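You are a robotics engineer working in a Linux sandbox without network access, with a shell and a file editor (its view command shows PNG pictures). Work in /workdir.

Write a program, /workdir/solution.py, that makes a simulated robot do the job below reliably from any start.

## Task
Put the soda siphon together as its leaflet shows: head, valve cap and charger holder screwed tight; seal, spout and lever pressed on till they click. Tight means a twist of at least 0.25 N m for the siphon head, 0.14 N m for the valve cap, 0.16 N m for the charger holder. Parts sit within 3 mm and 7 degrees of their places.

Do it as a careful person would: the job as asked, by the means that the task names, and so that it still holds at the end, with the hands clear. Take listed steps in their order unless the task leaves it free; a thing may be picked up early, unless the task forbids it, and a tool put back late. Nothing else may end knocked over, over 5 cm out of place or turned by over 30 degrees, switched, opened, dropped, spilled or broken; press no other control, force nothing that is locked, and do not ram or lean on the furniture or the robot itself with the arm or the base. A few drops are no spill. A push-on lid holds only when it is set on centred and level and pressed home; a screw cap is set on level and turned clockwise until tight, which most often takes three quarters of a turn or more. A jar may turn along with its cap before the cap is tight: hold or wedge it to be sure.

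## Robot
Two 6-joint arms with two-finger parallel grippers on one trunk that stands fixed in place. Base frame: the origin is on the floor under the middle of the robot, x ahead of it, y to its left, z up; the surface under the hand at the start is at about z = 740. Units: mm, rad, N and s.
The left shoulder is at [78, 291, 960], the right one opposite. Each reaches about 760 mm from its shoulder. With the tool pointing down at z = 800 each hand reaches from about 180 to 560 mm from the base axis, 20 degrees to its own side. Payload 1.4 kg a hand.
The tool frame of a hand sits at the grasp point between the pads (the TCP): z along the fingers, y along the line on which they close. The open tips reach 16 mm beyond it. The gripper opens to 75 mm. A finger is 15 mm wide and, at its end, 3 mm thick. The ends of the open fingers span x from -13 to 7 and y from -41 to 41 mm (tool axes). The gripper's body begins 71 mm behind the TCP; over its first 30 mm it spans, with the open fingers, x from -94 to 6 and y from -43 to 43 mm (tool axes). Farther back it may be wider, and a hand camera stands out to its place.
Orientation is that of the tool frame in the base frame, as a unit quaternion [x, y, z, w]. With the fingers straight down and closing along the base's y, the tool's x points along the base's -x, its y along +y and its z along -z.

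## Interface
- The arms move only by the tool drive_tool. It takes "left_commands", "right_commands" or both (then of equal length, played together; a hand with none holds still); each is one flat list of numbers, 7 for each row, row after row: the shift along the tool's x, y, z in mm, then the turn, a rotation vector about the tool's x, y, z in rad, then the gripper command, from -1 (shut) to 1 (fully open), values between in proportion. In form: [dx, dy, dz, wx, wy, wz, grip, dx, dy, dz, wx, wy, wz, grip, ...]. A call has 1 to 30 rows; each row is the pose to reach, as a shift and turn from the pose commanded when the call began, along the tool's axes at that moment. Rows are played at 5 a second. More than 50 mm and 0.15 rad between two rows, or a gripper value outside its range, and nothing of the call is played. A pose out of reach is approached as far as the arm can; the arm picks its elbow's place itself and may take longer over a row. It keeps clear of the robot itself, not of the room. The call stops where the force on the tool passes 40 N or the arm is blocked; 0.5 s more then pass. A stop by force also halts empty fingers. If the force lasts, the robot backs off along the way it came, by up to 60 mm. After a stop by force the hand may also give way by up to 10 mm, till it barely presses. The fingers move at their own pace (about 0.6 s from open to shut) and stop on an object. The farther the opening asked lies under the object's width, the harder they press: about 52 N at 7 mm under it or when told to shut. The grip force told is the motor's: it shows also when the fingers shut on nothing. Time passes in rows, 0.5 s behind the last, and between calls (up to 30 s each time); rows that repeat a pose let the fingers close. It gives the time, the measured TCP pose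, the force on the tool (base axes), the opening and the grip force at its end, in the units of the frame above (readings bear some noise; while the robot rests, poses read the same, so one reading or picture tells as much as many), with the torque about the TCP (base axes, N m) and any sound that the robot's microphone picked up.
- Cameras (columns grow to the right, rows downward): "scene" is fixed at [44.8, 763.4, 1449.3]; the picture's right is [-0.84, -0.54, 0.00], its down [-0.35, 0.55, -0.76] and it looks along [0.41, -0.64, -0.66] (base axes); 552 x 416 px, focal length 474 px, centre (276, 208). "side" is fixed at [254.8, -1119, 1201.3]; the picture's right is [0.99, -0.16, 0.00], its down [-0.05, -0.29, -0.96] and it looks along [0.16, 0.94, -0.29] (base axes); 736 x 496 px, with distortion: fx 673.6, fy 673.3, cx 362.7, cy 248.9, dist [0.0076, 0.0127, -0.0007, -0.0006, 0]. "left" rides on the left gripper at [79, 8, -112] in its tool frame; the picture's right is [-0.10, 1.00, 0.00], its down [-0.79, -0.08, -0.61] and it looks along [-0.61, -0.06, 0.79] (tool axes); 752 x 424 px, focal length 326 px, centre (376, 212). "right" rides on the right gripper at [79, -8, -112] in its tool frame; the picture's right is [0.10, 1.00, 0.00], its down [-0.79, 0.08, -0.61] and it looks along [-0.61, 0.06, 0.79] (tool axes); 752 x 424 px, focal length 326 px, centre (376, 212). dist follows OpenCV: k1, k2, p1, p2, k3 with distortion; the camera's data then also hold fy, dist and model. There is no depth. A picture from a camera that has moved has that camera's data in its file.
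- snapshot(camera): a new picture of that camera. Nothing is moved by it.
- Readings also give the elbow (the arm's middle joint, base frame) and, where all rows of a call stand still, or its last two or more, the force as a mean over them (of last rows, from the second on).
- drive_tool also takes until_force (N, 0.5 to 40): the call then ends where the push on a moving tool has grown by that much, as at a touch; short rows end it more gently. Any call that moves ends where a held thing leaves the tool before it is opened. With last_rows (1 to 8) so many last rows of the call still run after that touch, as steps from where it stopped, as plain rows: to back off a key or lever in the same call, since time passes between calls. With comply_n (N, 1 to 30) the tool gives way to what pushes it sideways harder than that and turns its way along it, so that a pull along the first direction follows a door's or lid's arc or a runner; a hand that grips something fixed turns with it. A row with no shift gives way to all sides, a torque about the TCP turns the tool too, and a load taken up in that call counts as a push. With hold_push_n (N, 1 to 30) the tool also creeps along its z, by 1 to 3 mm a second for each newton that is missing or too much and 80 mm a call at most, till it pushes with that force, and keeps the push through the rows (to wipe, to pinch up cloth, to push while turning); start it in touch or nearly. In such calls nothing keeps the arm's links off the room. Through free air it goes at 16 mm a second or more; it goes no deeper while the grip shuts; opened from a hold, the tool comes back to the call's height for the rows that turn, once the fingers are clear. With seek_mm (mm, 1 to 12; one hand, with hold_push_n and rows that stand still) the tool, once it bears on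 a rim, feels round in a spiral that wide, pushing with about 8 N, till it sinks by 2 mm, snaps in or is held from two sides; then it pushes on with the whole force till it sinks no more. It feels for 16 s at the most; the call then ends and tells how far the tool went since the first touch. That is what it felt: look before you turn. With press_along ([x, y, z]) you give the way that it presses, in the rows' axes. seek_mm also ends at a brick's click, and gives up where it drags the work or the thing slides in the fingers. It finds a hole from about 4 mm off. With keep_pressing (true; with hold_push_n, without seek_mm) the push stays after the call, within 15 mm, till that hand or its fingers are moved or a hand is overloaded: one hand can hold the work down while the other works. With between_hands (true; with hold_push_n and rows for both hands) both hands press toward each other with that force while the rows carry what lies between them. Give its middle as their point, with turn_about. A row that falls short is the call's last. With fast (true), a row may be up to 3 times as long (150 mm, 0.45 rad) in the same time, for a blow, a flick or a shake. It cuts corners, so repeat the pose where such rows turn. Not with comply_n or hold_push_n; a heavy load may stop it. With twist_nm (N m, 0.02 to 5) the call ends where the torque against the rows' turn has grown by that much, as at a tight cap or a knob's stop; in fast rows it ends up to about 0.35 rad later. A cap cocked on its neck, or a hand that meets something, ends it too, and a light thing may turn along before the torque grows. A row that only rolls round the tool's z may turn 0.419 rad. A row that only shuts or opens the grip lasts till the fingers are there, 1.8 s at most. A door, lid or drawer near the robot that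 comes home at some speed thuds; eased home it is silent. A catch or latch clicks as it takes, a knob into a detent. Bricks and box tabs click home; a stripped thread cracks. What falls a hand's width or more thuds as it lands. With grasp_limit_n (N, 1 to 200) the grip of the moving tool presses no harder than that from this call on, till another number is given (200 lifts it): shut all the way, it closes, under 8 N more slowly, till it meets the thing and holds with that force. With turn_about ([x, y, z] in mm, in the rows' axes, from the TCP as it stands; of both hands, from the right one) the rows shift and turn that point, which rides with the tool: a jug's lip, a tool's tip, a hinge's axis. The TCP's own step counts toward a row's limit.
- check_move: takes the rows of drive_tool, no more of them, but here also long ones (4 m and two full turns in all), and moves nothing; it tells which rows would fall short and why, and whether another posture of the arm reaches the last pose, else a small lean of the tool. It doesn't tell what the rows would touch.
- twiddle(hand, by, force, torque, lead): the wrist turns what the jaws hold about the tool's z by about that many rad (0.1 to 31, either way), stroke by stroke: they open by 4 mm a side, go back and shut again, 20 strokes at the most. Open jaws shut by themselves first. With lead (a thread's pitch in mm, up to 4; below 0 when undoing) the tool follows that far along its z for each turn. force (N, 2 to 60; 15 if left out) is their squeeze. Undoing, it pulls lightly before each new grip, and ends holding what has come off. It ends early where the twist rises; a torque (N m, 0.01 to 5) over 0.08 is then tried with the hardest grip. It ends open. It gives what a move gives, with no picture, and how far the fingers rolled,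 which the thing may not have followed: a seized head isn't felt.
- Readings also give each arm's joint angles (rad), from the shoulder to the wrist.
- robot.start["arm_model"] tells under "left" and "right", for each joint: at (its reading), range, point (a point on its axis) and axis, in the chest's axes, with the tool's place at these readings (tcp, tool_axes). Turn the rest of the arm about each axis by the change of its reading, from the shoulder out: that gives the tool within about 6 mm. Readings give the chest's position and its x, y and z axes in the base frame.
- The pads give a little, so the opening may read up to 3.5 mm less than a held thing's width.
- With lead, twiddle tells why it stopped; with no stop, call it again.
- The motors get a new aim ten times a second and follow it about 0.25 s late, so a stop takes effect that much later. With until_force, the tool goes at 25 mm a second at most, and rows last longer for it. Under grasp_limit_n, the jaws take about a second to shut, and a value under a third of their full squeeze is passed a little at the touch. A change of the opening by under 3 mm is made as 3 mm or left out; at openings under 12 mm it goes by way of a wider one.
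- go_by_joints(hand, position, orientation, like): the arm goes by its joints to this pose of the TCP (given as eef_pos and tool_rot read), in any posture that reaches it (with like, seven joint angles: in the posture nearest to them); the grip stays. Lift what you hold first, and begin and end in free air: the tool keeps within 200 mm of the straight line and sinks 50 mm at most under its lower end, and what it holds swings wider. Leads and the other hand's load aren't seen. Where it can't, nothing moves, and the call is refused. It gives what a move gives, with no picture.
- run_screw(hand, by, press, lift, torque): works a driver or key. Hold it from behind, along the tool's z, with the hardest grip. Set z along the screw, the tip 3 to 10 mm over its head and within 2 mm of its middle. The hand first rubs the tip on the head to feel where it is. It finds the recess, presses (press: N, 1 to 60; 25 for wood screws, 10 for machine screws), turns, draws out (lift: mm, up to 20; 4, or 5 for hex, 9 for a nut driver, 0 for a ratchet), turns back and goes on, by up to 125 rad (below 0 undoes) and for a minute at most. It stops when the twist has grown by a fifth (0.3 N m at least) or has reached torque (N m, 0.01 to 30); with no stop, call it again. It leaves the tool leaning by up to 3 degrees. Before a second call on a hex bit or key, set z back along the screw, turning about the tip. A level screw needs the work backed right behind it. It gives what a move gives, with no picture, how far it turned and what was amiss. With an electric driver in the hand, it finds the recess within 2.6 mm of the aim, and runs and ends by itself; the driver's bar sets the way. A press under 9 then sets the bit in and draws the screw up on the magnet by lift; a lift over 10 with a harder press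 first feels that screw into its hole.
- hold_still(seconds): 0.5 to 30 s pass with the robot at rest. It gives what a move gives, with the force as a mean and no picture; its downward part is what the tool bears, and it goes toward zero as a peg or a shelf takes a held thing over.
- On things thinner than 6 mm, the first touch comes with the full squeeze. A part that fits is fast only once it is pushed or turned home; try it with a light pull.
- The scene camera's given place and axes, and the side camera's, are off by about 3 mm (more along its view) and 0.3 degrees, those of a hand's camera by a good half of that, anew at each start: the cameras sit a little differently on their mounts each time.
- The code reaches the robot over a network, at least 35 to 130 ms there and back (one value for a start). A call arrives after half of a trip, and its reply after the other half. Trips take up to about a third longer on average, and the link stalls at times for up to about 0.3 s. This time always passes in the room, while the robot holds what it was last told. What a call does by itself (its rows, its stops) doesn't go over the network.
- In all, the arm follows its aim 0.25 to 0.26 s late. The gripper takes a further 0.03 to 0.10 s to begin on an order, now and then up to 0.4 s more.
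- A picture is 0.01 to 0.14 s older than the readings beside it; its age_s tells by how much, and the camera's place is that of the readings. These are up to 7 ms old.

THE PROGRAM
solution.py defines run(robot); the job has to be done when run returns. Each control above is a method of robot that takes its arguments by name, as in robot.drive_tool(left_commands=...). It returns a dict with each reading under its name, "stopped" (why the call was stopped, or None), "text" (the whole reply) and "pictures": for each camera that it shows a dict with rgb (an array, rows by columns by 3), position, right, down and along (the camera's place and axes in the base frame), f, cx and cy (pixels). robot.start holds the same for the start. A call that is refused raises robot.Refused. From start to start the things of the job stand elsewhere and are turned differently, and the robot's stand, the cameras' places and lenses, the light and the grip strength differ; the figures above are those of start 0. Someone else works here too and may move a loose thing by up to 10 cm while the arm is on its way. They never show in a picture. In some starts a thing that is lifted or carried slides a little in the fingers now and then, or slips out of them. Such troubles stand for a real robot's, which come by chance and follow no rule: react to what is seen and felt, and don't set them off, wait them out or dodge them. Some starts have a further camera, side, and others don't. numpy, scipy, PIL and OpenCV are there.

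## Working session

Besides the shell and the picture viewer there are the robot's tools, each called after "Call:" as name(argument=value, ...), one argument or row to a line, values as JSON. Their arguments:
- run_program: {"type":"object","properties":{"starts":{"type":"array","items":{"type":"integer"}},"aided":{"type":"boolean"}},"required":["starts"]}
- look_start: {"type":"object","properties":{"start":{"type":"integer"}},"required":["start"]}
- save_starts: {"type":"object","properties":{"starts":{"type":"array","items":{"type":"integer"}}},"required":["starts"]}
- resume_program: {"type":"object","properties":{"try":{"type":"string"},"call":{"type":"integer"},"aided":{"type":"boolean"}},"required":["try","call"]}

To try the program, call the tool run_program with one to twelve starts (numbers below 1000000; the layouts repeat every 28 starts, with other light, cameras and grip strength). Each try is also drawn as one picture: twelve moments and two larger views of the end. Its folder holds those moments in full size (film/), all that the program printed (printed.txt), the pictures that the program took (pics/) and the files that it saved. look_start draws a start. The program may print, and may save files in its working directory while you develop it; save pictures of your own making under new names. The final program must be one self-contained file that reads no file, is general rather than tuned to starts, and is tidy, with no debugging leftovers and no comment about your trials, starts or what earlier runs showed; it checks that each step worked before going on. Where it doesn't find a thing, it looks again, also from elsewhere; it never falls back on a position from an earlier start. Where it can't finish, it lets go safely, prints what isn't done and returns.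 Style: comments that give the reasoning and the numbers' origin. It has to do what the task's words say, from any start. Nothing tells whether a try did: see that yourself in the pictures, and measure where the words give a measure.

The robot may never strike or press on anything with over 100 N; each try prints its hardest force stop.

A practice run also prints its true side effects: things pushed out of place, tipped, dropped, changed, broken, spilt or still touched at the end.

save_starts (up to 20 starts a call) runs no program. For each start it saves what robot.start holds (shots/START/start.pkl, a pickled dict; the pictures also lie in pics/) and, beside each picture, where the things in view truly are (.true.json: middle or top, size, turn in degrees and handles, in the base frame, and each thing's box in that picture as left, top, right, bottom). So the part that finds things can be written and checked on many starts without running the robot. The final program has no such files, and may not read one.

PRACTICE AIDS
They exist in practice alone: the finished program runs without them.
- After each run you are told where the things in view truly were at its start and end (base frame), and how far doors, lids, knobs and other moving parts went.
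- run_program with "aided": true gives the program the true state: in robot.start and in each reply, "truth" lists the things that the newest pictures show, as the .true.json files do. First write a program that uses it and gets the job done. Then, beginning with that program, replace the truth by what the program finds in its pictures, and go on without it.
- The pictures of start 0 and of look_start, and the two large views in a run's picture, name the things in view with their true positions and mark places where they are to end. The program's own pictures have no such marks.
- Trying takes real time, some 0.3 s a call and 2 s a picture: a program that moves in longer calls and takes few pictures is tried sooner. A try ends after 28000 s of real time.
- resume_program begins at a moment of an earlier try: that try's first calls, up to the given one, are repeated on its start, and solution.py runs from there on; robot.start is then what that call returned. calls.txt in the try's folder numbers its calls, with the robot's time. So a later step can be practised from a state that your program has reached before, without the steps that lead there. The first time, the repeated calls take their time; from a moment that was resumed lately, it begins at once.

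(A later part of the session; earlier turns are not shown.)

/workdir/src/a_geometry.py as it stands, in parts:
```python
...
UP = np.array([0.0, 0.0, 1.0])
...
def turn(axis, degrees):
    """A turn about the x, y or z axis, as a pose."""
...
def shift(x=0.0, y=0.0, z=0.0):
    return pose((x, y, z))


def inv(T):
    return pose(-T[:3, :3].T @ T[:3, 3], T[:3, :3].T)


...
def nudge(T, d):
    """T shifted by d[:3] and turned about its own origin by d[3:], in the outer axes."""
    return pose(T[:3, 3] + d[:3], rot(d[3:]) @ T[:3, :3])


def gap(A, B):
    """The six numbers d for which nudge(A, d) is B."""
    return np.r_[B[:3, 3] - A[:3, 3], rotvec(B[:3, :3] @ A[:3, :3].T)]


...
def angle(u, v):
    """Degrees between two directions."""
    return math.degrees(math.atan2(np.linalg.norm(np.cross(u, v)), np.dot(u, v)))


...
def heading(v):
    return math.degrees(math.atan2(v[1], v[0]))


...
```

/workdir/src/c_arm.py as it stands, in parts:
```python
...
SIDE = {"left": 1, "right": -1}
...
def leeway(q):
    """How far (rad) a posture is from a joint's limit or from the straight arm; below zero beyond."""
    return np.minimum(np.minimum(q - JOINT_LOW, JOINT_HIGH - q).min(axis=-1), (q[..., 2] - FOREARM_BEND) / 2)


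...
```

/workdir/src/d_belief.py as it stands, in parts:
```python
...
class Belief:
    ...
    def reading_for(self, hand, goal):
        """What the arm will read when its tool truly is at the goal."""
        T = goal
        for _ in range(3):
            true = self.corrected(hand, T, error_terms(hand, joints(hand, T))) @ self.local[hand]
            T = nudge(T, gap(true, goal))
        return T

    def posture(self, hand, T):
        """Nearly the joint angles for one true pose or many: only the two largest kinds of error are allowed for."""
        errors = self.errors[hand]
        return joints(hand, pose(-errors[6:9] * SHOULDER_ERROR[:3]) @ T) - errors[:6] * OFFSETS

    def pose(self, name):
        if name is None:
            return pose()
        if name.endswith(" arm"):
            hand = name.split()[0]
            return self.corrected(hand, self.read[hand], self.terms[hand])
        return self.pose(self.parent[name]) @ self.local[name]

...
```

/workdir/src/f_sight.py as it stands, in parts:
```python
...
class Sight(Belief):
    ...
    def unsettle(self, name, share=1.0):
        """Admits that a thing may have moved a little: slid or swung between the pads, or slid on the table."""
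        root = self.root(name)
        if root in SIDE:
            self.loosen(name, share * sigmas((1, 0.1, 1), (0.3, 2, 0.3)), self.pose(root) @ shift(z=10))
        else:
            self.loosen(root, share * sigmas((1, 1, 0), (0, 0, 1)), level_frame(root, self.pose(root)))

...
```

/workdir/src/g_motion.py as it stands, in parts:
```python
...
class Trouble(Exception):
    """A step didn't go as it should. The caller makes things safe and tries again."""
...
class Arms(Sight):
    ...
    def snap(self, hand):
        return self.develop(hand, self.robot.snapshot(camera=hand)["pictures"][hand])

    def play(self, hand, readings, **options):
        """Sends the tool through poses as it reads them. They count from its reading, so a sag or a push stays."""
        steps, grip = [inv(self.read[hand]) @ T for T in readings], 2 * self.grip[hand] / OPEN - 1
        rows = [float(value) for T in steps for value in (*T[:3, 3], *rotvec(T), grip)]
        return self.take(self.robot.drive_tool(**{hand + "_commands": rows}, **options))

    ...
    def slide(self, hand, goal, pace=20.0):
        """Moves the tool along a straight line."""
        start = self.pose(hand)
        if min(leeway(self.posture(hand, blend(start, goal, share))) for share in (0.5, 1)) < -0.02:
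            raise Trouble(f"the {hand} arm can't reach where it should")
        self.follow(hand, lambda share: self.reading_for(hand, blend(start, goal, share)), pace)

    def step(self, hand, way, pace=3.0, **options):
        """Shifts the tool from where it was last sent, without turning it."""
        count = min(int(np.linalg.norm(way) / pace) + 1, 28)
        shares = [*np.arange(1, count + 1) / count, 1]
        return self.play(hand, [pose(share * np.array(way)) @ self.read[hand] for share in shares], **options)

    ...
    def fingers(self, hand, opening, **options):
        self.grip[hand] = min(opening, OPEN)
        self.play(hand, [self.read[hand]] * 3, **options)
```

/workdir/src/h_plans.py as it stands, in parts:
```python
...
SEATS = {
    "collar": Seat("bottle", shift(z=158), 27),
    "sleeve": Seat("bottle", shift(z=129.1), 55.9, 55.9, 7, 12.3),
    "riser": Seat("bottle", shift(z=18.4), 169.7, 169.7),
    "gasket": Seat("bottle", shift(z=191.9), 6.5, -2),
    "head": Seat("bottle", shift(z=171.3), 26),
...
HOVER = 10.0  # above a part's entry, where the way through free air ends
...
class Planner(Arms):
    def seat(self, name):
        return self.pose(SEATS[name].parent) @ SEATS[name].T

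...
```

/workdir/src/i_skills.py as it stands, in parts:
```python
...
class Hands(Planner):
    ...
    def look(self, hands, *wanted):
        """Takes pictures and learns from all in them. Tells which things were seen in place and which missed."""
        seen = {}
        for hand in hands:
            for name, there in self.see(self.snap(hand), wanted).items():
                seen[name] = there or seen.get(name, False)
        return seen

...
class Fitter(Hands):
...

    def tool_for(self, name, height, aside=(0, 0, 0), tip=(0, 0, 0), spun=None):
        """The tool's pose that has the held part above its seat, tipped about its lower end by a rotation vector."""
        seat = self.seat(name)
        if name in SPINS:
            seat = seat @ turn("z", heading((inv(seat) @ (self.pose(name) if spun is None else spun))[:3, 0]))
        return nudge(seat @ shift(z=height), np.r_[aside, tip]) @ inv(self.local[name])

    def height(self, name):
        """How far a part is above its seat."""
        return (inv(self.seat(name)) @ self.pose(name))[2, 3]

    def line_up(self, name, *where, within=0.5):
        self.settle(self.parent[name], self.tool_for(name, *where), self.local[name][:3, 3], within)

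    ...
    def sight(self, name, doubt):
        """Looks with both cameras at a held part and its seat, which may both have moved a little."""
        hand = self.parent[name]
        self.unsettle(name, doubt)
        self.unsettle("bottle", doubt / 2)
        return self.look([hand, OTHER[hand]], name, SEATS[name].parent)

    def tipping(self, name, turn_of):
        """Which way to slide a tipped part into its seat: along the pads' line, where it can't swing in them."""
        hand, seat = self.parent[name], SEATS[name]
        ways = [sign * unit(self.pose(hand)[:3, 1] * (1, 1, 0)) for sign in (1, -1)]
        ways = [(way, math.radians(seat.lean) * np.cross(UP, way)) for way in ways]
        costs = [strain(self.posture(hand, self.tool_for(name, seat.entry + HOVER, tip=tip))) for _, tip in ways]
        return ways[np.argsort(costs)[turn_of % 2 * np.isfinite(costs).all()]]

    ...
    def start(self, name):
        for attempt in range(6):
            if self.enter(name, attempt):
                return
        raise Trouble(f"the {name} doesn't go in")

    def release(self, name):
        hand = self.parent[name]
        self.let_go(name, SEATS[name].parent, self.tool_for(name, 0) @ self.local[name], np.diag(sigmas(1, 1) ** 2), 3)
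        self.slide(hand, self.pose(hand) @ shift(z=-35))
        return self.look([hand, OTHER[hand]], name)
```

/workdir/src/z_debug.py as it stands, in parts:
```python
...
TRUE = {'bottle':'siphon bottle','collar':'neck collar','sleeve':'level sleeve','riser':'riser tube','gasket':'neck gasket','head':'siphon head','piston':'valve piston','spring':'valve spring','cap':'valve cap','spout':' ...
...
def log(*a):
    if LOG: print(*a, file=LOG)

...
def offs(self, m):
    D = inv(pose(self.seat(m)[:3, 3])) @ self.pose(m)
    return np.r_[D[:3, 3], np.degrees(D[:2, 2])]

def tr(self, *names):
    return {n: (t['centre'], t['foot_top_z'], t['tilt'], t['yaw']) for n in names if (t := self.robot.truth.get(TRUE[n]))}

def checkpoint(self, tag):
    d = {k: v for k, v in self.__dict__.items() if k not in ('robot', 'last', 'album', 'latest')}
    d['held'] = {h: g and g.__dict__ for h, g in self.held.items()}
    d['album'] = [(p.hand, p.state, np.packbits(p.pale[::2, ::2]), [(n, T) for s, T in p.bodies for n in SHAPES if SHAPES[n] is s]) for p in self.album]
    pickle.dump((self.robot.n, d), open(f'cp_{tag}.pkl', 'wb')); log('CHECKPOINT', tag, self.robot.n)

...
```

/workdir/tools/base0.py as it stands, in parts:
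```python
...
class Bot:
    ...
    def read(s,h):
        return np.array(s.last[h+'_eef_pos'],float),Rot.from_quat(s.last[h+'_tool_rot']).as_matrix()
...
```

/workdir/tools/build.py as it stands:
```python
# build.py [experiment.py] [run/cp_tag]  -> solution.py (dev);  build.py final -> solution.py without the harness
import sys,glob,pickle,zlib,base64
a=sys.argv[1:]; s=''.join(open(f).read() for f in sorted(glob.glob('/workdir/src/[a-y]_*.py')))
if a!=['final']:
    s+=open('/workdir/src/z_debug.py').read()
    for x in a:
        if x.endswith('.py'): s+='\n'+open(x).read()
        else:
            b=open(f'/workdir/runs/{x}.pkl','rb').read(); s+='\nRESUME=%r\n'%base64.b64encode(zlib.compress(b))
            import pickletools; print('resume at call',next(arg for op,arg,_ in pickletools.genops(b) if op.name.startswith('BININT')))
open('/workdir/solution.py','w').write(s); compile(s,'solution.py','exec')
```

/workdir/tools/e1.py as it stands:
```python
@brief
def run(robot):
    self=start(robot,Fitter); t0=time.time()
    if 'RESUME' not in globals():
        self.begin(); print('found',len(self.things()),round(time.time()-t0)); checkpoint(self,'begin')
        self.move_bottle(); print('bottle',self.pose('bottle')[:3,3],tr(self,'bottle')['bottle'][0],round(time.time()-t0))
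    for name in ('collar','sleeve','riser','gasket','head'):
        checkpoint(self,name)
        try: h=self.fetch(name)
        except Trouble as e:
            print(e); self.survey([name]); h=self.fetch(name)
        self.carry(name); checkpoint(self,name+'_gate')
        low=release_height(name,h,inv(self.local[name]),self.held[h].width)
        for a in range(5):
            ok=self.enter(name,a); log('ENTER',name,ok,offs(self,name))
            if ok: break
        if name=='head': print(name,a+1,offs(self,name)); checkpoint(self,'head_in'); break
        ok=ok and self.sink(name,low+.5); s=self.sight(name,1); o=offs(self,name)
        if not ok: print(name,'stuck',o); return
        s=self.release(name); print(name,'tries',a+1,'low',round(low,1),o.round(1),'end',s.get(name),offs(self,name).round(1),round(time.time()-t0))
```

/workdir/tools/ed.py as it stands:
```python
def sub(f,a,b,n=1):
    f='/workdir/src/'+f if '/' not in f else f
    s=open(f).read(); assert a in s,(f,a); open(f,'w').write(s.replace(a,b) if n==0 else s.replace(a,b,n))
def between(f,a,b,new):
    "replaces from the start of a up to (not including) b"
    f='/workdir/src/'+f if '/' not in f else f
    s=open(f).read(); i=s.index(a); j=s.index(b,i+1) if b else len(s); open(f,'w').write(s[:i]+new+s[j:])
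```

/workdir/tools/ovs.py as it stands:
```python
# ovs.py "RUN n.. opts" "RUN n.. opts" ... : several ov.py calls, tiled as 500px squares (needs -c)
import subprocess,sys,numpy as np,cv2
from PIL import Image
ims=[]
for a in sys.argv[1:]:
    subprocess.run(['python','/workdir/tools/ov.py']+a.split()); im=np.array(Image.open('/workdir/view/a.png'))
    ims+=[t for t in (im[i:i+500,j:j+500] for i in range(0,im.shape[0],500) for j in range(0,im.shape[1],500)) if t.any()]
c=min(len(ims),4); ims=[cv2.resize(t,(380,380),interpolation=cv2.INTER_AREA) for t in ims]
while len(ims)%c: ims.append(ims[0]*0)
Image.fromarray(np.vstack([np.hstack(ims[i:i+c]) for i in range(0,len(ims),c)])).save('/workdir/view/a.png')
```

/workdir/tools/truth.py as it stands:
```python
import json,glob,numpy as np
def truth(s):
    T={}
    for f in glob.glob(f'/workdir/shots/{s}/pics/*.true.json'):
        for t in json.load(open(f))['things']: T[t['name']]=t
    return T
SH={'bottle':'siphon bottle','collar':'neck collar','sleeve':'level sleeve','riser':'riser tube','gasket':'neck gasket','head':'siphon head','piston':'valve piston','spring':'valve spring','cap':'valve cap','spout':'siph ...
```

View /workdir/runs/018_start2805/film.png

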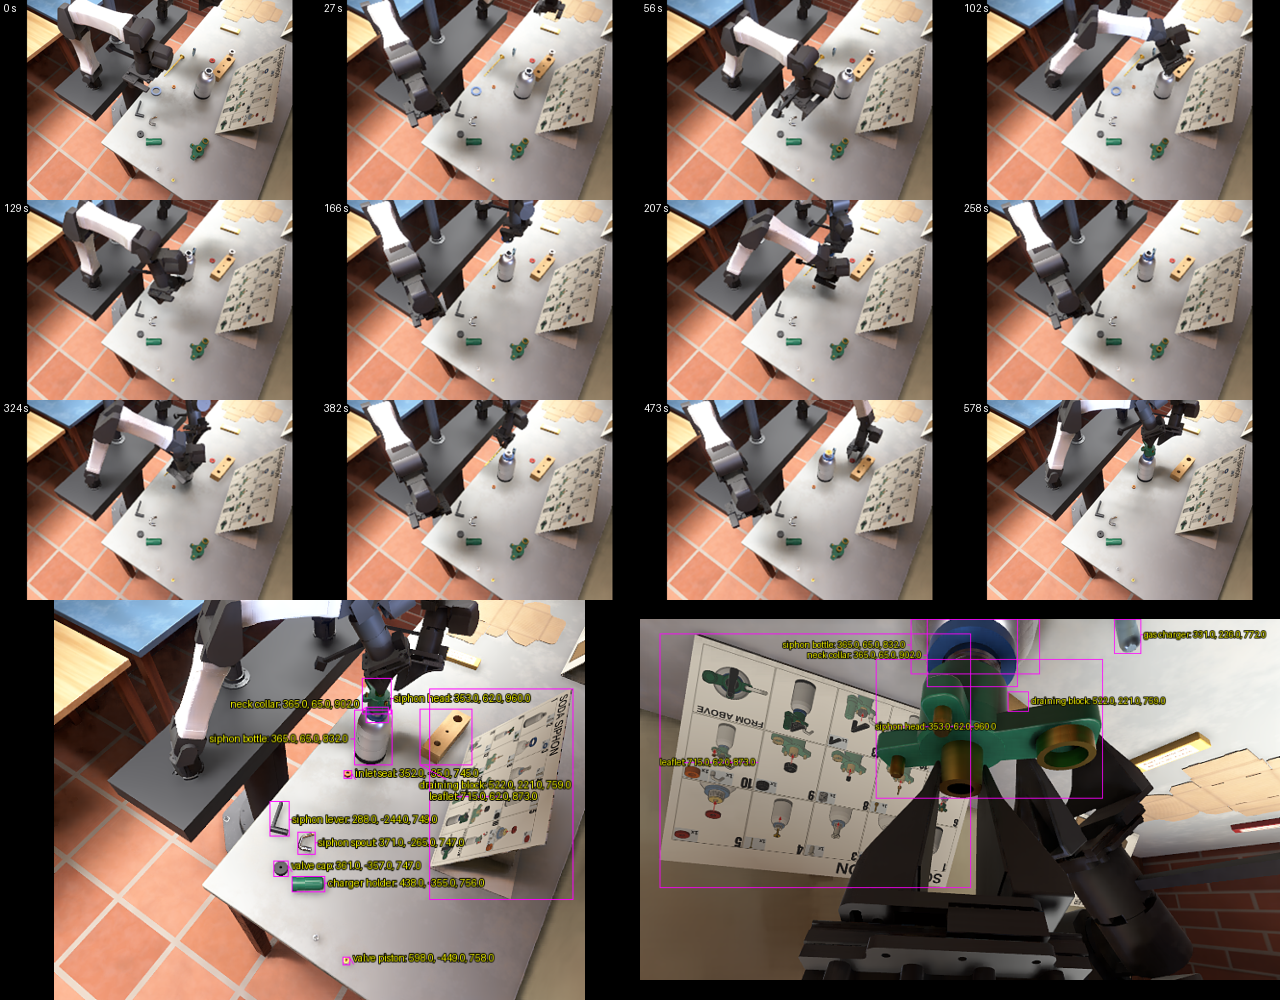

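```bash
cd /workdir; cat runs/018_start2805/printed.txt; grep -n ENTER runs/018_*/log.txt; python tools/build.py tools/e1.py 018_start2805/cp_head_in; python tools/build.py tools/e1.py 018_start2813/cp_head_in; tail -25 runs/018_start2805/log.txt | cut -c1-260
```

```text
found 16 121
bottle [359.38  61.22 740.  ] [365.0, 65.0, 832.0] 168
collar tries 4 low 0 [ 0.8 -0.1  1.2  0.2 -0.1] end True [ 0.6 -0.5  0.1  0.6  0.1] 306
sleeve tries 4 low 10.9 [-0.2 -0.6 12.5 -0.4 -0. ] end True [-0.1 -0.2 -0.1  0.  -0.2] 498
riser tries 1 low 12.3 [ 9.7  1.8 12.5 -3.2 -1.3] end True [ 0.1 -0.7  0.9  0.  -0.3] 617
gasket tries 1 low 0 [-0.  -0.7  1.4 -0.3 -0. ] end True [ 0.1 -0.7  1.1 -0.1 -0.6] 709
head 1 [-0.34  0.19 19.79  0.03 -0.34]
runs/018_start2805/log.txt:72:ENTER collar False [-0.88  0.11 26.02 -0.44 -0.01]
runs/018_start2805/log.txt:86:ENTER collar False [ 0.15  0.65 25.58  0.04  0.12]
runs/018_start2805/log.txt:98:ENTER collar False [ 0.38  0.42 25.69 -0.13  0.02]
runs/018_start2805/log.txt:108:ENTER collar True [ 0.13 -0.34 21.23 -0.05 -0.4 ]
runs/018_start2805/log.txt:151:ENTER sleeve False [ 4.88 -2.64 52.93  1.51  6.81]
runs/018_start2805/log.txt:166:ENTER sleeve False [ 4.07 -1.28 54.79 -2.66 -6.18]
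runs/018_start2805/log.txt:178:ENTER sleeve False [ 3.73 -2.45 52.7   2.26  7.07]
runs/018_start2805/log.txt:190:ENTER sleeve True [ 0.58  0.07 50.02 -2.25 -7.21]
runs/018_start2805/log.txt:236:ENTER riser True [  0.46  -0.38 164.73   0.28  -0.15]
runs/018_start2805/log.txt:294:ENTER gasket True [-0.1  -0.52  1.61 -0.6  -0.46]
runs/018_start2805/log.txt:333:ENTER head True [-0.34  0.19 19.79  0.03 -0.34]
runs/018_start2806/log.txt:78:ENTER collar False [-1.44 -1.08 25.23  0.56  0.77]
runs/018_start2806/log.txt:90:ENTER collar True [-0.14 -0.03 22.79 -0.73 -0.64]
runs/018_start2806/log.txt:133:ENTER sleeve False [ 1.15  3.53 54.7  -8.12  1.4 ]
runs/018_start2806/log.txt:148:ENTER sleeve True [ 0.3  -0.21 50.52  7.34 -1.13]
runs/018_start2806/log.txt:189:ENTER riser True [ -0.39   0.42 165.76  -0.49   0.82]
runs/018_start2813/log.txt:67:ENTER collar True [-0.06  0.21 23.23 -0.03  0.44]
runs/018_start2813/log.txt:107:ENTER sleeve False [-0.3   0.9  52.46  4.95  5.82]
runs/018_start2813/log.txt:119:ENTER sleeve False [ 1.51 -0.59 54.73 -5.9  -5.94]
runs/018_start2813/log.txt:134:ENTER sleeve True [ 0.09 -0.29 51.47  5.14  4.89]
runs/018_start2813/log.txt:181:ENTER riser True [ -0.22   0.39 164.32  -0.51  -0.47]
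runs/018_start2813/log.txt:233:ENTER gasket True [ 0.61  0.09  1.   -0.85 -0.01]
runs/018_start2813/log.txt:276:ENTER head True [-0.23 -0.85 20.3   0.17  0.93]
resume at call 321
resume at call 268
  #300 543.5 drive r n2 [ 1.06 -0.2  -0.12  0.    0.    0.   -0.03]  -> [625.8, -285.5, 805.1] F [-7.1, 0.3, 1.6] M [0.0, -0.02, -0.06] w 36.0 0.1 
  #301 544.5 drive r n2 [-0.17  0.08 -0.62  0.    0.    0.   -0.03]  -> [626.1, -285.1, 805.6] F [-0.2, 0.4, -0.7] M [-0.02, 0.03, -0.04] w 36.0 0.1 
  #302 546.3 drive r n3 [ 0.  0.  0.  0.  0.  0. -1.] {'grasp_limit_n': 30} -> [627.2, -284.8, 806.8] F [-4.1, -0.4, 0.2] M [-0.02, -0.06, 0.0] w 21.1 29.4 
  #303 548.1 drive r n6 [-13.09   0.72 -21.55  -0.    -0.     0.    -1.  ]  -> [624.0, -285.2, 827.3] F [-0.7, 0.0, -2.4] M [-0.01, -0.06, -0.01] w 21.1 29.9 
  #304 look r seen HEAD | MISSED pis | head rel [ 254.67 -352.27 -150.64    0.95   -0.35] sd [10.51 11.37  0.59  0.32  0.19  2.03]
  #305 552.6 drive r n12 [ 108.31  160.22 -226.12   -0.27    0.01   -0.44   -1.  ]  -> [511.2, -48.2, 969.9] F [2.9, 1.2, -0.9] M [0.03, -0.04, 0.02] w 21.1 30.4 
  #306 555.6 drive r n12 [ 100.28  109.18 -182.99   -0.24    0.01   -0.38   -1.  ]  -> [325.5, 48.4, 1077.3] F [-0.5, -0.8, -2.4] M [0.06, -0.06, 0.04] w 21.1 29.6 
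  #307 557.0 drive r n4 [-1.71  2.34 71.57 -0.01 -0.01  0.   -1.  ]  -> [358.0, 69.2, 1019.5] F [-2.2, -3.9, -3.0] M [0.03, -0.02, -0.05] w 21.1 29.4 
  #308 561.1 drive l n15 [ 112.41 -270.43   76.23    0.7     0.33    0.23    1.  ]  -> [374.1, 162.9, 920.8] F [-4.2, 0.0, -0.6] M [0.06, -0.04, 0.04] w 75.0 0.1 
CHECKPOINT head_gate 308
  #309 562.2 drive r n3 [ 2.33  0.84  4.99 -0.   -0.01  0.   -1.  ]  -> [358.5, 70.5, 1011.1] F [3.4, 3.2, 1.0] M [-0.02, 0.05, 0.0] w 21.1 29.8 
  #310 look r seen HEAD  | head rel [ 0.18  0.17 33.31  0.04 -0.25] sd [1.6  1.35 1.15 0.33 0.29 2.17]
  #311 look l seen HEAD col BOTTLE  | head rel [-1.44  5.38 32.84 -0.11 -0.76] sd [0.54 0.31 0.25 0.14 0.13 2.14]
  #312 566.5 drive r n4 [ 2.03 -5.06  2.03  0.01  0.01 -0.   -1.  ]  -> [359.2, 67.6, 1008.8] F [3.0, 5.2, 1.2] M [-0.04, 0.02, -0.04] w 21.1 29.4 
  #313 look r seen HEAD  | head rel [-0.89  2.02 30.62 -0.01 -0.38] sd [0.57 0.41 0.34 0.23 0.15 2.14]
  #314 look l seen HEAD col BOTTLE  | head rel [-0.93  2.22 30.79 -0.08 -0.4 ] sd [0.39 0.23 0.19 0.14 0.09 2.13]
  #315 570.1 drive r n3 [ 1.68 -2.29  2.36  0.    0.    0.   -1.  ]  -> [360.7, 64.3, 1005.8] F [3.9, 6.1, 1.2] M [-0.05, 0.01, -0.07] w 21.1 29.3 
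  #316 571.0 drive r n2 [ 0.06  0.74  0.22  0.    0.    0.   -1.  ]  -> [360.3, 64.3, 1005.7] F [3.5, 4.8, 0.5] M [-0.06, 0.02, -0.04] w 21.1 29.2 
  #317 572.0 drive r n2 [-0.14  0.61  0.27  0.    0.    0.   -1.  ]  -> [360.1, 65.5, 1006.5] F [-2.0, -1.9, -2.8] M [-0.02, 0.02, -0.03] w 21.1 29.7 
  #318 573.0 drive r n2 [ 0.32 -0.13  0.42  0.    0.    0.   -1.  ]  -> [360.3, 65.7, 1006.4] F [0.3, 0.3, 0.1] M [0.02, 0.01, 0.0] w 21.1 29.1 
  #319 573.9 drive r n2 [ 0.41 -0.16  0.29  0.    0.    0.   -1.  ]  -> [360.2, 64.6, 1004.8] F [2.7, 3.1, 1.2] M [-0.04, -0.03, -0.02] w 21.1 29.7 
  #320 574.9 drive r n2 [-0.31  0.36 -0.15  0.    0.    0.   -1.  ]  -> [359.9, 65.7, 1005.6] F [-2.1, -1.3, -2.4] M [-0.01, 0.02, 0.01] w 21.1 29.4 
  #321 577.9 drive r n12 [ 3.96 -0.23  6.37  0.    0.    0.   -1.  ]  -> [359.9, 65.9, 997.7] F [2.9, 3.1, 0.7] M [-0.06, 0.02, -0.01] w 21.1 29.6 
ENTER head True [-0.34  0.19 19.79  0.03 -0.34]
CHECKPOINT head_in 321
```

```bash
cd /workdir; cat > tools/e2.py <<'EOF'
def spun(self,hand,deg,dz=0):
    c=self.pose('bottle')[:3,3]*(1,1,0)
    return pose(c+(0,0,dz))@turn('z',-deg)@pose(-c)@self.pose(hand)
def rep(self,tag,look=True):
    h=[k for k in SIDE if self.held[k]]; 
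    if look:
        self.unsettle('head',1); self.unsettle('bottle',1); self.look(['right','left'],'head','bottle')
    print(tag,offs(self,'head').round(1),'yaw',round(heading(self.pose('head')[:3,0]),1),tr(self,'head','bottle'),'F',self.last['right_ft_force'],self.last['right_ft_torque'],self.last['stopped'])
@brief
def run(robot):
    self=start(robot,Fitter); h=self.parent['head']
    print(h,'lean',angle(self.pose(h)[:3,2],-UP),self.q[h],[d for d in range(-180,181,15) if leeway(self.posture(h,spun(self,h,d,-8)))>.03])
    rep(self,'in')
    for i in range(4):
        r=self.step(h,(0,0,-4),1); rep(self,f'down{i}')
    print(r['text']); print(self.robot.truth[TRUE['head']], self.robot.truth[TRUE['bottle']])
    checkpoint(self,'down')
EOF
python tools/build.py tools/e2.py 018_start2805/cp_head_in
```

```text
resume at call 321
```

Call:
resume_program(
  try="018_start2805",
  call=321,
  aided=true,
)

```text
start 2805: the program ran to its end; ended at 597 s after 14 calls; force stops 0; side effects: sf head is still touched; picture: runs/019_start2805/film.png
truly, at the start (base frame, mm): siphon bottle middle [497.0, 18.0, 832.0], turned -52.0 degrees; neck collar middle [287.0, -110.0, 744.0], turned -72.0 degrees; level sleeve middle [522.0, 326.0, 769.0], turned 156.0 degrees; riser tube middle [277.0, 89.0, 750.0], turned 174.0 degrees; neck gasket middle [445.0, 253.0, 743.0], turned 34.0 degrees; valve piston middle [598.0, -449.0, 758.0], turned -7.0 degrees; valve spring middle [519.0, -445.0, 746.0], turned -22.0 degrees; gas charger middle [331.0, 226.0, 772.0], turned 172.0 degrees; siphon head middle [621.0, -276.0, 771.0], turned 83.0 degrees; valve cap middle [361.0, -357.0, 747.0], turned -2.0 degrees; inlet seal middle [352.0, -35.0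, 745.0], turned -65.0 degrees; charger holder middle [438.0, -355.0, 756.0], turned 125.0 degrees; siphon spout middle [371.0, -265.0, 747.0], turned -71.0 degrees; siphon lever middle [288.0, -244.0, 749.0], turned 108.0 degrees; draining block middle [522.0, 221.0, 759.0], turned -96.0 degrees; walnut fudge bar middle [426.0, 560.0, 748.0], turned 4.0 degrees
truly, at the end (base frame, mm): siphon bottle middle [365.0, 67.0, 833.0], turned -57.0 degrees; neck collar middle [366.0, 68.0, 903.0], turned 74.0 degrees; level sleeve middle [366.0, 67.0, 899.0], turned 71.0 degrees; riser tube middle [365.0, 66.0, 846.0], turned 88.0 degrees; neck gasket middle [367.0, 67.0, 936.0], turned 153.0 degrees; valve piston middle [598.0, -449.0, 758.0], turned -7.0 degrees; valve spring middle [519.0, -445.0, 746.0], turned -22.0 degrees; gas charger middle [331.0, 226.0, 772.0], turned 172.0 degrees; siphon head middle [356.0, 66.0, 959.0], turned 141.0 degrees; valve cap middle [361.0, -357.0, 747.0], turned -2.0 degrees; inlet seal middle [352.0, -35.0, 745.0], turned -65.0 degrees; charger holder middle [438.0, -355.0, 756.0], turned 125.0 degrees; siphon spout middle [371.0, -265.0, 747.0], turned -71.0 degrees; siphon lever middle [288.0, -244.0, 749.0], turned 108.0 degrees; draining block middle [522.0, 221.0, 759.0], turned -96.0 degrees; leaflet middle [715.0, 62.0, 873.0], turned -80.0 degrees
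truly, parts that move: brown mailer right inner wall turns from 90 (shut) to 0 (open) degrees: 0 at the start, 0 to 0 on the way, 0 at the end
right lean 30.201335827269986 [0.92 0.47 1.22 0.93 1.77 0.39] [-90, -75, -60, -45, -30, -15, 0, 15, 30, 45]
in [ 0.2  0.  20.2 -0.1 -0.2] yaw 138.5 {'head': ([353.0, 62.0, 960.0], [928.0, 991.0], 1, 139.0), 'bottle': ([365.0, 65.0, 832.0], [740.0, 925.0], 0, -58.0)} F [2.5, 5.3, 0.5] [-0.05, 0.02, 0.0] None
down0 [ 0.9 -0.7 19.7 -0.2  0. ] yaw 138.8 {'head': ([353.0, 62.0, 959.0], [927.0, 991.0], 1, 139.0), 'bottle': ([365.0, 65.0, 832.0], [740.0, 925.0], 0, -58.0)} F [2.1, 3.1, 5.2] [-0.1, 0.19, 0.01] None
down1 [ 1.5 -1.4 19.1  0.5  0.1] yaw 139.5 {'head': ([354.0, 63.0, 959.0], [927.0, 990.0], 0, 140.0), 'bottle': ([365.0, 65.0, 833.0], [740.0, 925.0], 0, -58.0)} F [2.5, 1.0, 8.5] [-0.02, 0.21, 0.06] None
down2 [ 1.8 -1.2 19.   1.  -0.1] yaw 140.1 {'head': ([355.0, 64.0, 959.0], [927.0, 991.0], 1, 141.0), 'bottle': ([365.0, 66.0, 833.0], [740.0, 925.0], 0, -58.0)} F [0.4, 0.3, 11.9] [-0.01, 0.3, 0.04] None
down3 [ 1.7 -0.  19.2  2.1 -0.6] yaw 140.7 {'head': ([356.0, 66.0, 959.0], [926.0, 993.0], 2, 141.0), 'bottle': ([365.0, 67.0, 833.0], [740.0, 926.0], 1, -57.0)} F [-0.6, -0.7, 13.0] [-0.04, 0.29, 0.08] None
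time_s: 595.9
left_eef_pos: [374.6, 162.6, 921.0]
left_tool_rot: [-0.122, 0.94, -0.315, 0.039]
left_ft_force: [-1.0, -0.1, 1.1]
left_ft_torque: [0.05, 0.01, -0.02]
left_gripper_width: 75.0
left_gripper_force: 0.0
left_joint angles: [0.087, 0.232, 0.0, 1.951, 0.714, 0.967, 0.422]
left_elbow: [140.0, 293.0, 1216.9]
right_eef_pos: [363.5, 70.1, 994.3]
right_tool_rot: [-0.224, 0.929, 0.091, 0.279]
right_ft_force: [-0.6, -0.7, 13.0]
right_ft_torque: [-0.04, 0.29, 0.08]
right_gripper_width: 21.1
right_gripper_force: 28.8
right_joint angles: [0.92, 0.443, 0.0, 1.286, 0.848, 1.775, 0.387]
right_elbow: [141.1, -194.0, 1199.1]
right joints allow a turn about the tool's z of: [1.571, -2.443]
chest position: [-0.2, -0.1, 960.1]
chest axes: [[1.0, 0.0, 0.0002], [0.0, 1.0, 0.0001], [-0.0002, -0.0001, 1.0]]
{'name': 'siphon head', 'centre': [356.0, 66.0, 959.0], 'size': [117.0, 68.0, 62.0], 'yaw': 141.0, 'tilt': 2, 'foot_top_z': [926.0, 993.0]} {'name': 'siphon bottle', 'centre': [365.0, 67.0, 833.0], 'size': [89.0, 89.0, 185.0], 'yaw': -57.0, 'tilt': 1, 'foot_top_z': [740.0, 926.0]}
```

```bash
cd /workdir; export OPENBLAS_NUM_THREADS=1; python - <<'EOF'
import sys; sys.path.insert(0,'tools')
from truth import truth
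for k,t in truth(0).items(): print(k,t['size'],t['tilt'])
EOF
rm -f view/a.png; python tools/ovs.py "019 -1 -2 -c head:110 -r" "019 -1 -2 -c head:110"
```

```text
siphon bottle [89.0, 89.0, 185.0] 0
neck collar [56.0, 56.0, 9.0] 0
level sleeve [35.0, 35.0, 59.0] 85
riser tube [32.0, 32.0, 180.0] 86
neck gasket [34.0, 34.0, 6.0] 0
valve piston [13.0, 13.0, 36.0] 0
valve spring [12.0, 12.0, 13.0] 0
gas charger [18.0, 18.0, 64.0] 0
siphon head [117.0, 68.0, 62.0] 0
valve cap [32.0, 32.0, 15.0] 0
inlet seal [19.0, 19.0, 10.0] 0
charger holder [35.0, 33.0, 73.0] 92
siphon spout [59.0, 16.0, 37.0] 92
siphon lever [21.0, 86.0, 44.0] 90
draining block [180.0, 56.0, 38.0] 0
```

View /workdir/view/a.png

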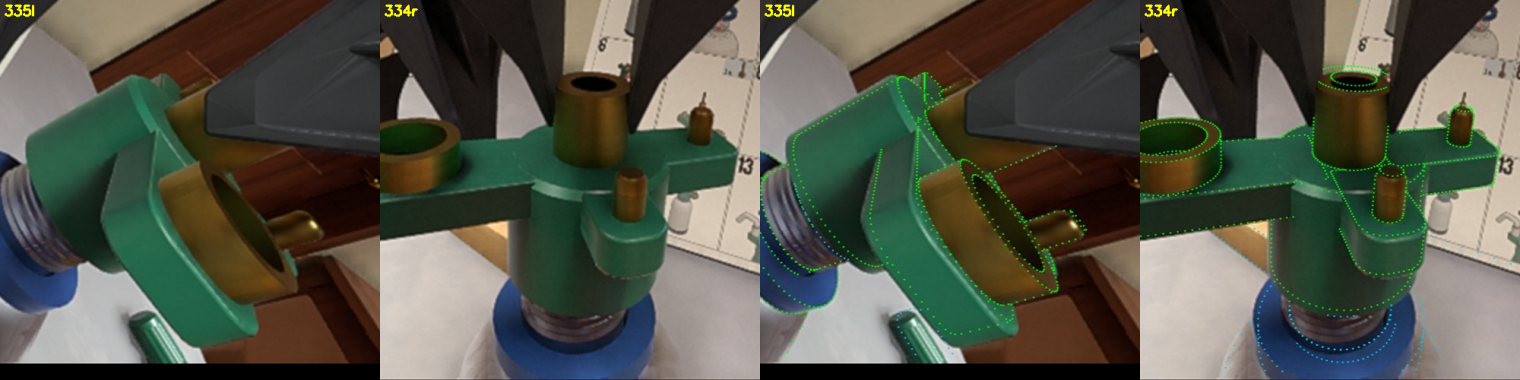

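```bash
cd /workdir; cat > tools/e2.py <<'EOF'
def spun(self,hand,deg,dz=0):
    c=self.pose('bottle')[:3,3]*(1,1,0)
    return pose(c+(0,0,dz))@turn('z',-deg)@pose(-c)@self.pose(hand)
def rep(self,tag,look=True):
    self.snap('left')
    t=tr(self,'head','bottle')
    print(tag,'z',self.last['right_eef_pos'],*t.values(),'F',self.last['right_ft_force'],self.last['right_ft_torque'],self.last['stopped'])
@brief
def run(robot):
    self=start(robot,Fitter); h=self.parent['head']
    self.step(h,(0,0,-1.5),1); rep(self,'touch')
    for d in (-30,-30,30,30,30,-30):
        T0=self.pose(h); c=self.pose('bottle')[:3,3]*(1,1,0)
        self.play(h,[self.reading_for(h,pose(c)@turn('z',-d*s)@pose(-c)@T0) for s in np.linspace(0,1,9)[1:]]); rep(self,f'spin{d}')
    self.fingers(h,26); rep(self,'open')
    y=self.pose(h)[:3,1]
    for a in (3,-6,6,-3):
        self.step(h,a*y,1.5); rep(self,f'jig{a}')
EOF
python tools/build.py tools/e2.py 018_start2805/cp_head_in
```

```text
resume at call 321
```

Call:
resume_program(
  try="018_start2805",
  call=321,
  aided=true,
)

```text
start 2805: the program ran to its end; ended at 601 s after 24 calls; force stops 0; side effects: none; picture: runs/020_start2805/film.png
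truly, at the start (base frame, mm): siphon bottle middle [497.0, 18.0, 832.0], turned -52.0 degrees; neck collar middle [287.0, -110.0, 744.0], turned -72.0 degrees; level sleeve middle [522.0, 326.0, 769.0], turned 156.0 degrees; riser tube middle [277.0, 89.0, 750.0], turned 174.0 degrees; neck gasket middle [445.0, 253.0, 743.0], turned 34.0 degrees; valve piston middle [598.0, -449.0, 758.0], turned -7.0 degrees; valve spring middle [519.0, -445.0, 746.0], turned -22.0 degrees; gas charger middle [331.0, 226.0, 772.0], turned 172.0 degrees; siphon head middle [621.0, -276.0, 771.0], turned 83.0 degrees; valve cap middle [361.0, -357.0, 747.0], turned -2.0 degrees; inlet seal middle [352.0, -35.0, 745.0], turned -65.0 degrees; charger holder middle [438.0, -355.0, 756.0], turned 125.0 degrees; siphon spout middle [371.0, -265.0, 747.0], turned -71.0 degrees; siphon lever middle [288.0, -244.0, 749.0], turned 108.0 degrees; draining block middle [522.0, 221.0, 759.0], turned -96.0 degrees; walnut fudge bar middle [426.0, 560.0, 748.0], turned 4.0 degrees
truly, at the end (base frame, mm): siphon bottle middle [365.0, 65.0, 832.0], turned -58.0 degrees; neck collar middle [365.0, 65.0, 902.0], turned 74.0 degrees; level sleeve middle [365.0, 65.0, 898.0], turned 73.0 degrees; riser tube middle [365.0, 66.0, 846.0], turned 92.0 degrees; valve piston middle [598.0, -449.0, 758.0], turned -7.0 degrees; valve spring middle [519.0, -445.0, 746.0], turned -22.0 degrees; gas charger middle [331.0, 226.0, 772.0], turned 172.0 degrees; siphon head middle [352.0, 60.0, 942.0], turned 154.0 degrees; valve cap middle [361.0, -357.0, 747.0], turned -2.0 degrees; inlet seal middle [352.0, -35.0, 745.0], turned -65.0 degrees; charger holder middle [438.0, -355.0, 756.0], turned 125.0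 degrees; siphon spout middle [371.0, -265.0, 747.0], turned -71.0 degrees; siphon lever middle [288.0, -244.0, 749.0], turned 108.0 degrees; draining block middle [522.0, 221.0, 759.0], turned -96.0 degrees; leaflet middle [715.0, 62.0, 873.0], turned -80.0 degrees; walnut fudge bar middle [426.0, 560.0, 748.0], turned 4.0 degrees
touch z [359.8, 65.8, 996.9] ([353.0, 62.0, 959.0], [927.0, 991.0], 1, 139.0) ([365.0, 65.0, 832.0], [740.0, 925.0], 0, -58.0) F [3.3, 4.7, 3.7] [-0.06, 0.07, -0.01] None
spin-30 z [362.1, 66.8, 997.9] ([356.0, 59.0, 960.0], [928.0, 992.0], 1, 169.0) ([365.0, 65.0, 832.0], [740.0, 925.0], 0, -58.0) F [-3.7, -3.3, -3.0] [0.01, -0.04, -0.05] None
spin-30 z [363.2, 67.0, 998.1] ([361.0, 56.0, 961.0], [928.0, 993.0], 1, -161.0) ([365.0, 65.0, 832.0], [740.0, 925.0], 0, -58.0) F [-1.2, 0.2, -2.4] [-0.04, -0.04, -0.01] None
spin30 z [360.3, 66.0, 995.7] ([355.0, 57.0, 958.0], [926.0, 989.0], 1, 170.0) ([365.0, 65.0, 832.0], [740.0, 925.0], 0, -58.0) F [4.3, 3.7, 1.4] [-0.05, 0.04, 0.03] None
spin30 z [360.5, 66.6, 997.3] ([354.0, 62.0, 959.0], [927.0, 990.0], 0, 140.0) ([365.0, 65.0, 832.0], [740.0, 925.0], 0, -58.0) F [4.6, 5.6, 3.3] [-0.03, 0.11, 0.04] None
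spin30 z [361.3, 67.3, 996.8] ([355.0, 69.0, 960.0], [929.0, 992.0], 1, 110.0) ([365.0, 65.0, 832.0], [740.0, 925.0], 0, -58.0) F [-4.3, -6.8, -4.3] [-0.04, -0.06, 0.02] None
spin-30 z [359.6, 66.3, 995.6] ([351.0, 63.0, 957.0], [925.0, 989.0], 1, 139.0) ([365.0, 65.0, 832.0], [740.0, 925.0], 0, -58.0) F [3.4, 5.5, 1.2] [-0.04, -0.01, -0.06] None
open z [361.2, 66.3, 996.4] ([352.0, 60.0, 942.0], [907.0, 977.0], 5, 154.0) ([365.0, 65.0, 832.0], [740.0, 925.0], 0, -58.0) F [2.4, 4.2, 0.9] [-0.03, 0.02, -0.05] None
jig3 z [360.9, 71.0, 999.4] ([352.0, 60.0, 942.0], [907.0, 977.0], 5, 154.0) ([365.0, 65.0, 832.0], [740.0, 925.0], 0, -58.0) F [-3.1, -5.5, -2.1] [0.0, 0.01, 0.05] None
jig-6 z [363.3, 65.5, 998.0] ([352.0, 60.0, 942.0], [907.0, 977.0], 5, 154.0) ([365.0, 65.0, 832.0], [740.0, 925.0], 0, -58.0) F [1.8, 2.0, 0.1] [-0.03, -0.01, -0.06] None
jig6 z [359.9, 70.7, 999.6] ([352.0, 60.0, 942.0], [907.0, 977.0], 5, 154.0) ([365.0, 65.0, 832.0], [740.0, 925.0], 0, -58.0) F [-1.1, -3.4, -2.0] [0.0, -0.02, 0.04] None
jig-3 z [361.1, 68.8, 999.0] ([352.0, 60.0, 942.0], [907.0, 977.0], 5, 154.0) ([365.0, 65.0, 832.0], [740.0, 925.0], 0, -58.0) F [2.7, 3.0, 0.6] [-0.02, 0.03, -0.01] None
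```

```bash
cd /workdir; cat > tools/e2.py <<'EOF'
def spun(self,hand,deg,dz=0):
    c=self.pose('bottle')[:3,3]*(1,1,0)
    return pose(c+(0,0,dz))@turn('z',-deg)@pose(-c)@self.pose(hand)
def rep(self,tag,look=True):
    self.snap('left')
    t=tr(self,'head','bottle')
    print(tag,'z',self.last['right_eef_pos'],*t['head'],'b',t['bottle'][0][:2],*t['bottle'][2:],'F',self.last['right_ft_force'],self.last['right_ft_torque'],self.last['stopped'] or '',[l for l in self.last['text'].split('\n') if not l.startswith(('left','right','time','chest'))] or '')
def spin(self,h,d,**k):
    self.play(h,[self.reading_for(h,spun(self,h,d*s)) for s in np.linspace(0,1,int(abs(d)/5)+2)[1:]],**k)
@brief
def run(robot):
    self=start(robot,Fitter); h=self.parent['head']
    self.step(h,(0,0,-1.5),1)
    for d in (-30,-30,30,30,30,-30): spin(self,h,d)
    rep(self,'in')
    spin(self,h,-85); rep(self,'back')
    for i in range(5): self.step(h,(0,0,-4),1); rep(self,'down')
    checkpoint(self,'down')
    for i in range(9): spin(self,h,15); rep(self,'spin')
    checkpoint(self,'turned')
EOF
python tools/build.py tools/e2.py 018_start2805/cp_head_in
```

```text
resume at call 321
```

Call:
resume_program(
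  try="018_start2805",
  call=321,
  aided=true,
)

```text
start 2805: the program ran to its end; ended at 618 s after 38 calls; force stops 0; side effects: sf head is still touched; picture: runs/021_start2805/film.png
truly, at the start (base frame, mm): siphon bottle middle [497.0, 18.0, 832.0], turned -52.0 degrees; neck collar middle [287.0, -110.0, 744.0], turned -72.0 degrees; level sleeve middle [522.0, 326.0, 769.0], turned 156.0 degrees; riser tube middle [277.0, 89.0, 750.0], turned 174.0 degrees; neck gasket middle [445.0, 253.0, 743.0], turned 34.0 degrees; valve piston middle [598.0, -449.0, 758.0], turned -7.0 degrees; valve spring middle [519.0, -445.0, 746.0], turned -22.0 degrees; gas charger middle [331.0, 226.0, 772.0], turned 172.0 degrees; siphon head middle [621.0, -276.0, 771.0], turned 83.0 degrees; valve cap middle [361.0, -357.0, 747.0], turned -2.0 degrees; inlet seal middle [352.0, -35.0, 745.0], turned -65.0 degrees; charger holder middle [438.0, -355.0, 756.0], turned 125.0 degrees; siphon spout middle [371.0, -265.0, 747.0], turned -71.0 degrees; siphon lever middle [288.0, -244.0, 749.0], turned 108.0 degrees; draining block middle [522.0, 221.0, 759.0], turned -96.0 degrees; walnut fudge bar middle [426.0, 560.0, 748.0], turned 4.0 degrees
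truly, at the end (base frame, mm): siphon bottle middle [367.0, 67.0, 833.0], turned -77.0 degrees; neck collar middle [366.0, 65.0, 903.0], turned 55.0 degrees; level sleeve middle [366.0, 65.0, 899.0], turned 51.0 degrees; riser tube middle [363.0, 68.0, 847.0], turned 0.0 degrees; valve piston middle [598.0, -449.0, 758.0], turned -7.0 degrees; valve spring middle [519.0, -445.0, 746.0], turned -22.0 degrees; gas charger middle [331.0, 226.0, 772.0], turned 172.0 degrees; siphon head middle [360.0, 72.0, 946.0], turned 93.0 degrees; valve cap middle [361.0, -357.0, 747.0], turned -2.0 degrees; inlet seal middle [352.0, -35.0, 745.0], turned -65.0 degrees; charger holder middle [438.0, -355.0, 756.0], turned 125.0 degrees; siphon spout middle [371.0, -265.0, 747.0], turned -71.0 degrees; siphon lever middle [288.0, -244.0, 749.0], turned 108.0 degrees; draining block middle [522.0, 221.0, 759.0], turned -96.0 degrees; leaflet middle [715.0, 62.0, 873.0], turned -80.0 degrees; walnut fudge bar middle [426.0, 560.0, 748.0], turned 4.0 degrees
in z [361.0, 66.2, 997.8] [353.0, 63.0, 960.0] [928.0, 992.0] 1 139.0 b [365.0, 65.0] 0 -58.0 F [-4.5, -5.3, -4.2] [0.05, -0.08, -0.07]  
back z [364.0, 67.5, 995.7] [365.0, 55.0, 959.0] [927.0, 992.0] 1 -136.0 b [365.0, 65.0] 0 -58.0 F [-7.8, -6.0, -5.5] [-0.03, -0.09, -0.1]  
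down z [362.8, 68.1, 995.4] [365.0, 55.0, 959.0] [927.0, 992.0] 1 -136.0 b [365.0, 65.0] 0 -58.0 F [3.7, 3.3, 8.0] [-0.17, 0.07, -0.04]  
down z [362.3, 68.0, 994.7] [365.0, 55.0, 959.0] [927.0, 992.0] 1 -136.0 b [365.0, 65.0] 0 -58.0 F [-2.0, -2.9, 5.2] [-0.16, 0.05, -0.04]  
down z [361.9, 68.7, 993.9] [365.0, 55.0, 959.0] [927.0, 992.0] 1 -135.0 b [365.0, 65.0] 0 -58.0 F [2.7, 0.7, 13.2] [-0.34, 0.18, -0.07]  
down z [361.7, 70.0, 992.5] [365.0, 56.0, 959.0] [927.0, 992.0] 2 -135.0 b [365.0, 65.0] 0 -58.0 F [0.8, -2.3, 15.8] [-0.33, 0.23, -0.02]  
down z [359.1, 76.4, 990.2] [363.0, 61.0, 960.0] [922.0, 999.0] 10 -134.0 b [365.0, 65.0] 0 -58.0 F [1.3, 1.0, 15.0] [-0.31, 0.21, -0.04]  
spin z [361.6, 71.8, 979.0] [361.0, 57.0, 946.0] [907.0, 985.0] 9 -147.0 b [365.0, 65.0] 0 -58.0 F [4.6, 4.1, 4.2] [0.01, 0.11, 0.04]  
spin z [362.0, 73.1, 979.5] [358.0, 59.0, 946.0] [907.0, 984.0] 9 -161.0 b [364.0, 66.0] 0 -62.0 F [3.2, 4.7, 3.0] [0.17, 0.08, 0.2]  
spin z [363.9, 73.6, 979.8] [357.0, 61.0, 946.0] [908.0, 983.0] 8 -176.0 b [365.0, 67.0] 0 -73.0 F [4.5, 5.2, 2.8] [0.14, 0.11, 0.2]  
spin z [365.8, 72.9, 979.9] [356.0, 63.0, 945.0] [908.0, 983.0] 8 168.0 b [365.0, 67.0] 0 -73.0 F [2.9, 4.7, 2.7] [0.03, 0.07, 0.08]  
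spin z [367.1, 72.1, 979.9] [356.0, 65.0, 946.0] [908.0, 983.0] 8 153.0 b [366.0, 67.0] 0 -74.0 F [-2.0, -1.5, -2.0] [0.16, -0.03, 0.08]  
spin z [368.5, 71.6, 979.9] [357.0, 68.0, 946.0] [908.0, 983.0] 7 138.0 b [367.0, 68.0] 0 -76.0 F [-4.0, -4.6, -4.1] [0.16, 0.05, 0.07]  
spin z [369.7, 70.3, 979.6] [358.0, 70.0, 946.0] [908.0, 984.0] 7 123.0 b [367.0, 68.0] 1 -76.0 F [-3.5, -4.5, -3.4] [0.14, 0.0, 0.07]  
spin z [371.2, 67.1, 979.1] [361.0, 70.0, 946.0] [908.0, 984.0] 7 108.0 b [368.0, 67.0] 1 -76.0 F [-3.3, -4.6, -1.3] [0.09, 0.05, 0.02]  
spin z [368.5, 65.8, 978.4] [360.0, 72.0, 946.0] [908.0, 984.0] 7 93.0 b [367.0, 67.0] 1 -77.0 F [-5.5, -7.0, -2.4] [0.18, 0.11, 0.15]
```

```bash
cd /workdir
python - <<'EOF'
exec(open('/workdir/tools/ed.py').read())
between('i_skills.py','    def tipping(','    def release(','''    def lower(self, name, goal, aside):
        """Lowers a held part towards a height above its seat; tells whether it got there.

        The arm is a spring of 1 to 3 N/mm, so a part that is caught shows as a lag behind the command. Short steps
        keep that lag, and the push, small.
        """
        hand, lag = self.parent[name], -1.0  # friction alone takes up a millimetre when the arm turns back
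        while (now := self.height(name)) > goal + 0.7:
            way = gap(self.pose(name), self.seat(name))[:3] + aside
            down = min(2.5 if now > SEATS[name].entry - 16 or lag > 1 else 8, max(now - goal, 1.5))
            self.step(hand, (*np.clip(0.4 * way[:2], -0.5, 0.5), -down), max(down / 3, 1.3))
            lag = max(lag + down - (now - self.height(name)), 0)
            if lag > 2.8:
                return False
        return True

    def insert(self, name, goal):
        """Pecks at a seat till the part goes in, down to a height.

        The closest fits have 0.4 mm of play, and both the pictures and each move are off by about as much. So a
        part that is caught is lifted a little and tried again close by, in a widening pattern.
        """
        hand, level = self.parent[name], SEATS[name].entry
        self.slide(hand, self.tool_for(name, level + HOVER), 6)
        self.sight(name, 1.5)
        for peck in range(40):
            aside = 0.25 * math.sqrt(peck % 20) * turn("z", 137.5 * peck)[:3, 0]
            if peck % 5 == 0:
                self.slide(hand, self.tool_for(name, level + 3), 4)
                self.sight(name, 0.5 if peck else 0.2)
            self.slide(hand, self.tool_for(name, level + 3, aside), 4)
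            self.line_up(name, level + 2, aside)
            if self.lower(name, goal, aside):
                return peck
            level = min(self.height(name) + 0.5, SEATS[name].entry)
        raise Trouble(f"the {name} doesn't go in")

''')
sub('i_skills.py','''    def tool_for(self, name, height, aside=(0, 0, 0), tip=(0, 0, 0), spun=None):
        """The tool's pose that has the held part above its seat, tipped about its lower end by a rotation vector."""''','''    def tool_for(self, name, height, aside=(0, 0, 0), spun=None):
        """The tool's pose that has the held part above its seat."""''')
sub('i_skills.py','return nudge(seat @ shift(z=height), np.r_[aside, tip]) @ inv(self.local[name])','return pose(aside) @ seat @ shift(z=height) @ inv(self.local[name])')
EOF
cat >> src/z_debug.py <<'EOF'

_lower = Fitter.lower
def lower(self, name, goal, aside):
    o = offs(self, name); ok = _lower(self, name, goal, aside); log('PECK', name, ok, 'aim', np.array(aside)[:2], 'from', o, 'to', offs(self, name)); return ok
Fitter.lower = lower
EOF
cat > tools/e2.py <<'EOF'
def spun(self,hand,deg,dz=0):
    c=self.pose('bottle')[:3,3]*(1,1,0)
    return pose(c+(0,0,dz))@turn('z',-deg)@pose(-c)@self.pose(hand)
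def rep(self,tag,look=True):
    self.snap('left')
    t=tr(self,'head','bottle')
    print(tag,'z',self.last['right_eef_pos'],*t['head'],'b',t['bottle'][0][:2],*t['bottle'][2:],'F',self.last['right_ft_force'],self.last['right_ft_torque'],self.last['stopped'] or '',[l for l in self.last['text'].split('\n') if not l.startswith(('left','right','time','chest'))] or '')
def spin(self,h,d,**k):
    self.play(h,[self.reading_for(h,spun(self,h,d*s)) for s in np.linspace(0,1,int(abs(d)/5)+2)[1:]],**k)
@brief
def run(robot):
    self=start(robot,Fitter); h=self.parent['head']
    self.step(h,(0,0,16),3); spin(self,h,-80); self.fingers(h,0,grasp_limit_n=200)
    print('pecks',self.insert('head',0.5)); rep(self,'in'); self.sight('head',1); print(offs(self,'head'))
    self.step(h,(0,0,-3),1); rep(self,'down')
    checkpoint(self,'down')
    for i in range(8): spin(self,h,15); rep(self,'spin')
    checkpoint(self,'turned')
EOF
python tools/build.py tools/e2.py 018_start2805/cp_head_in
```

```text
resume at call 321
```

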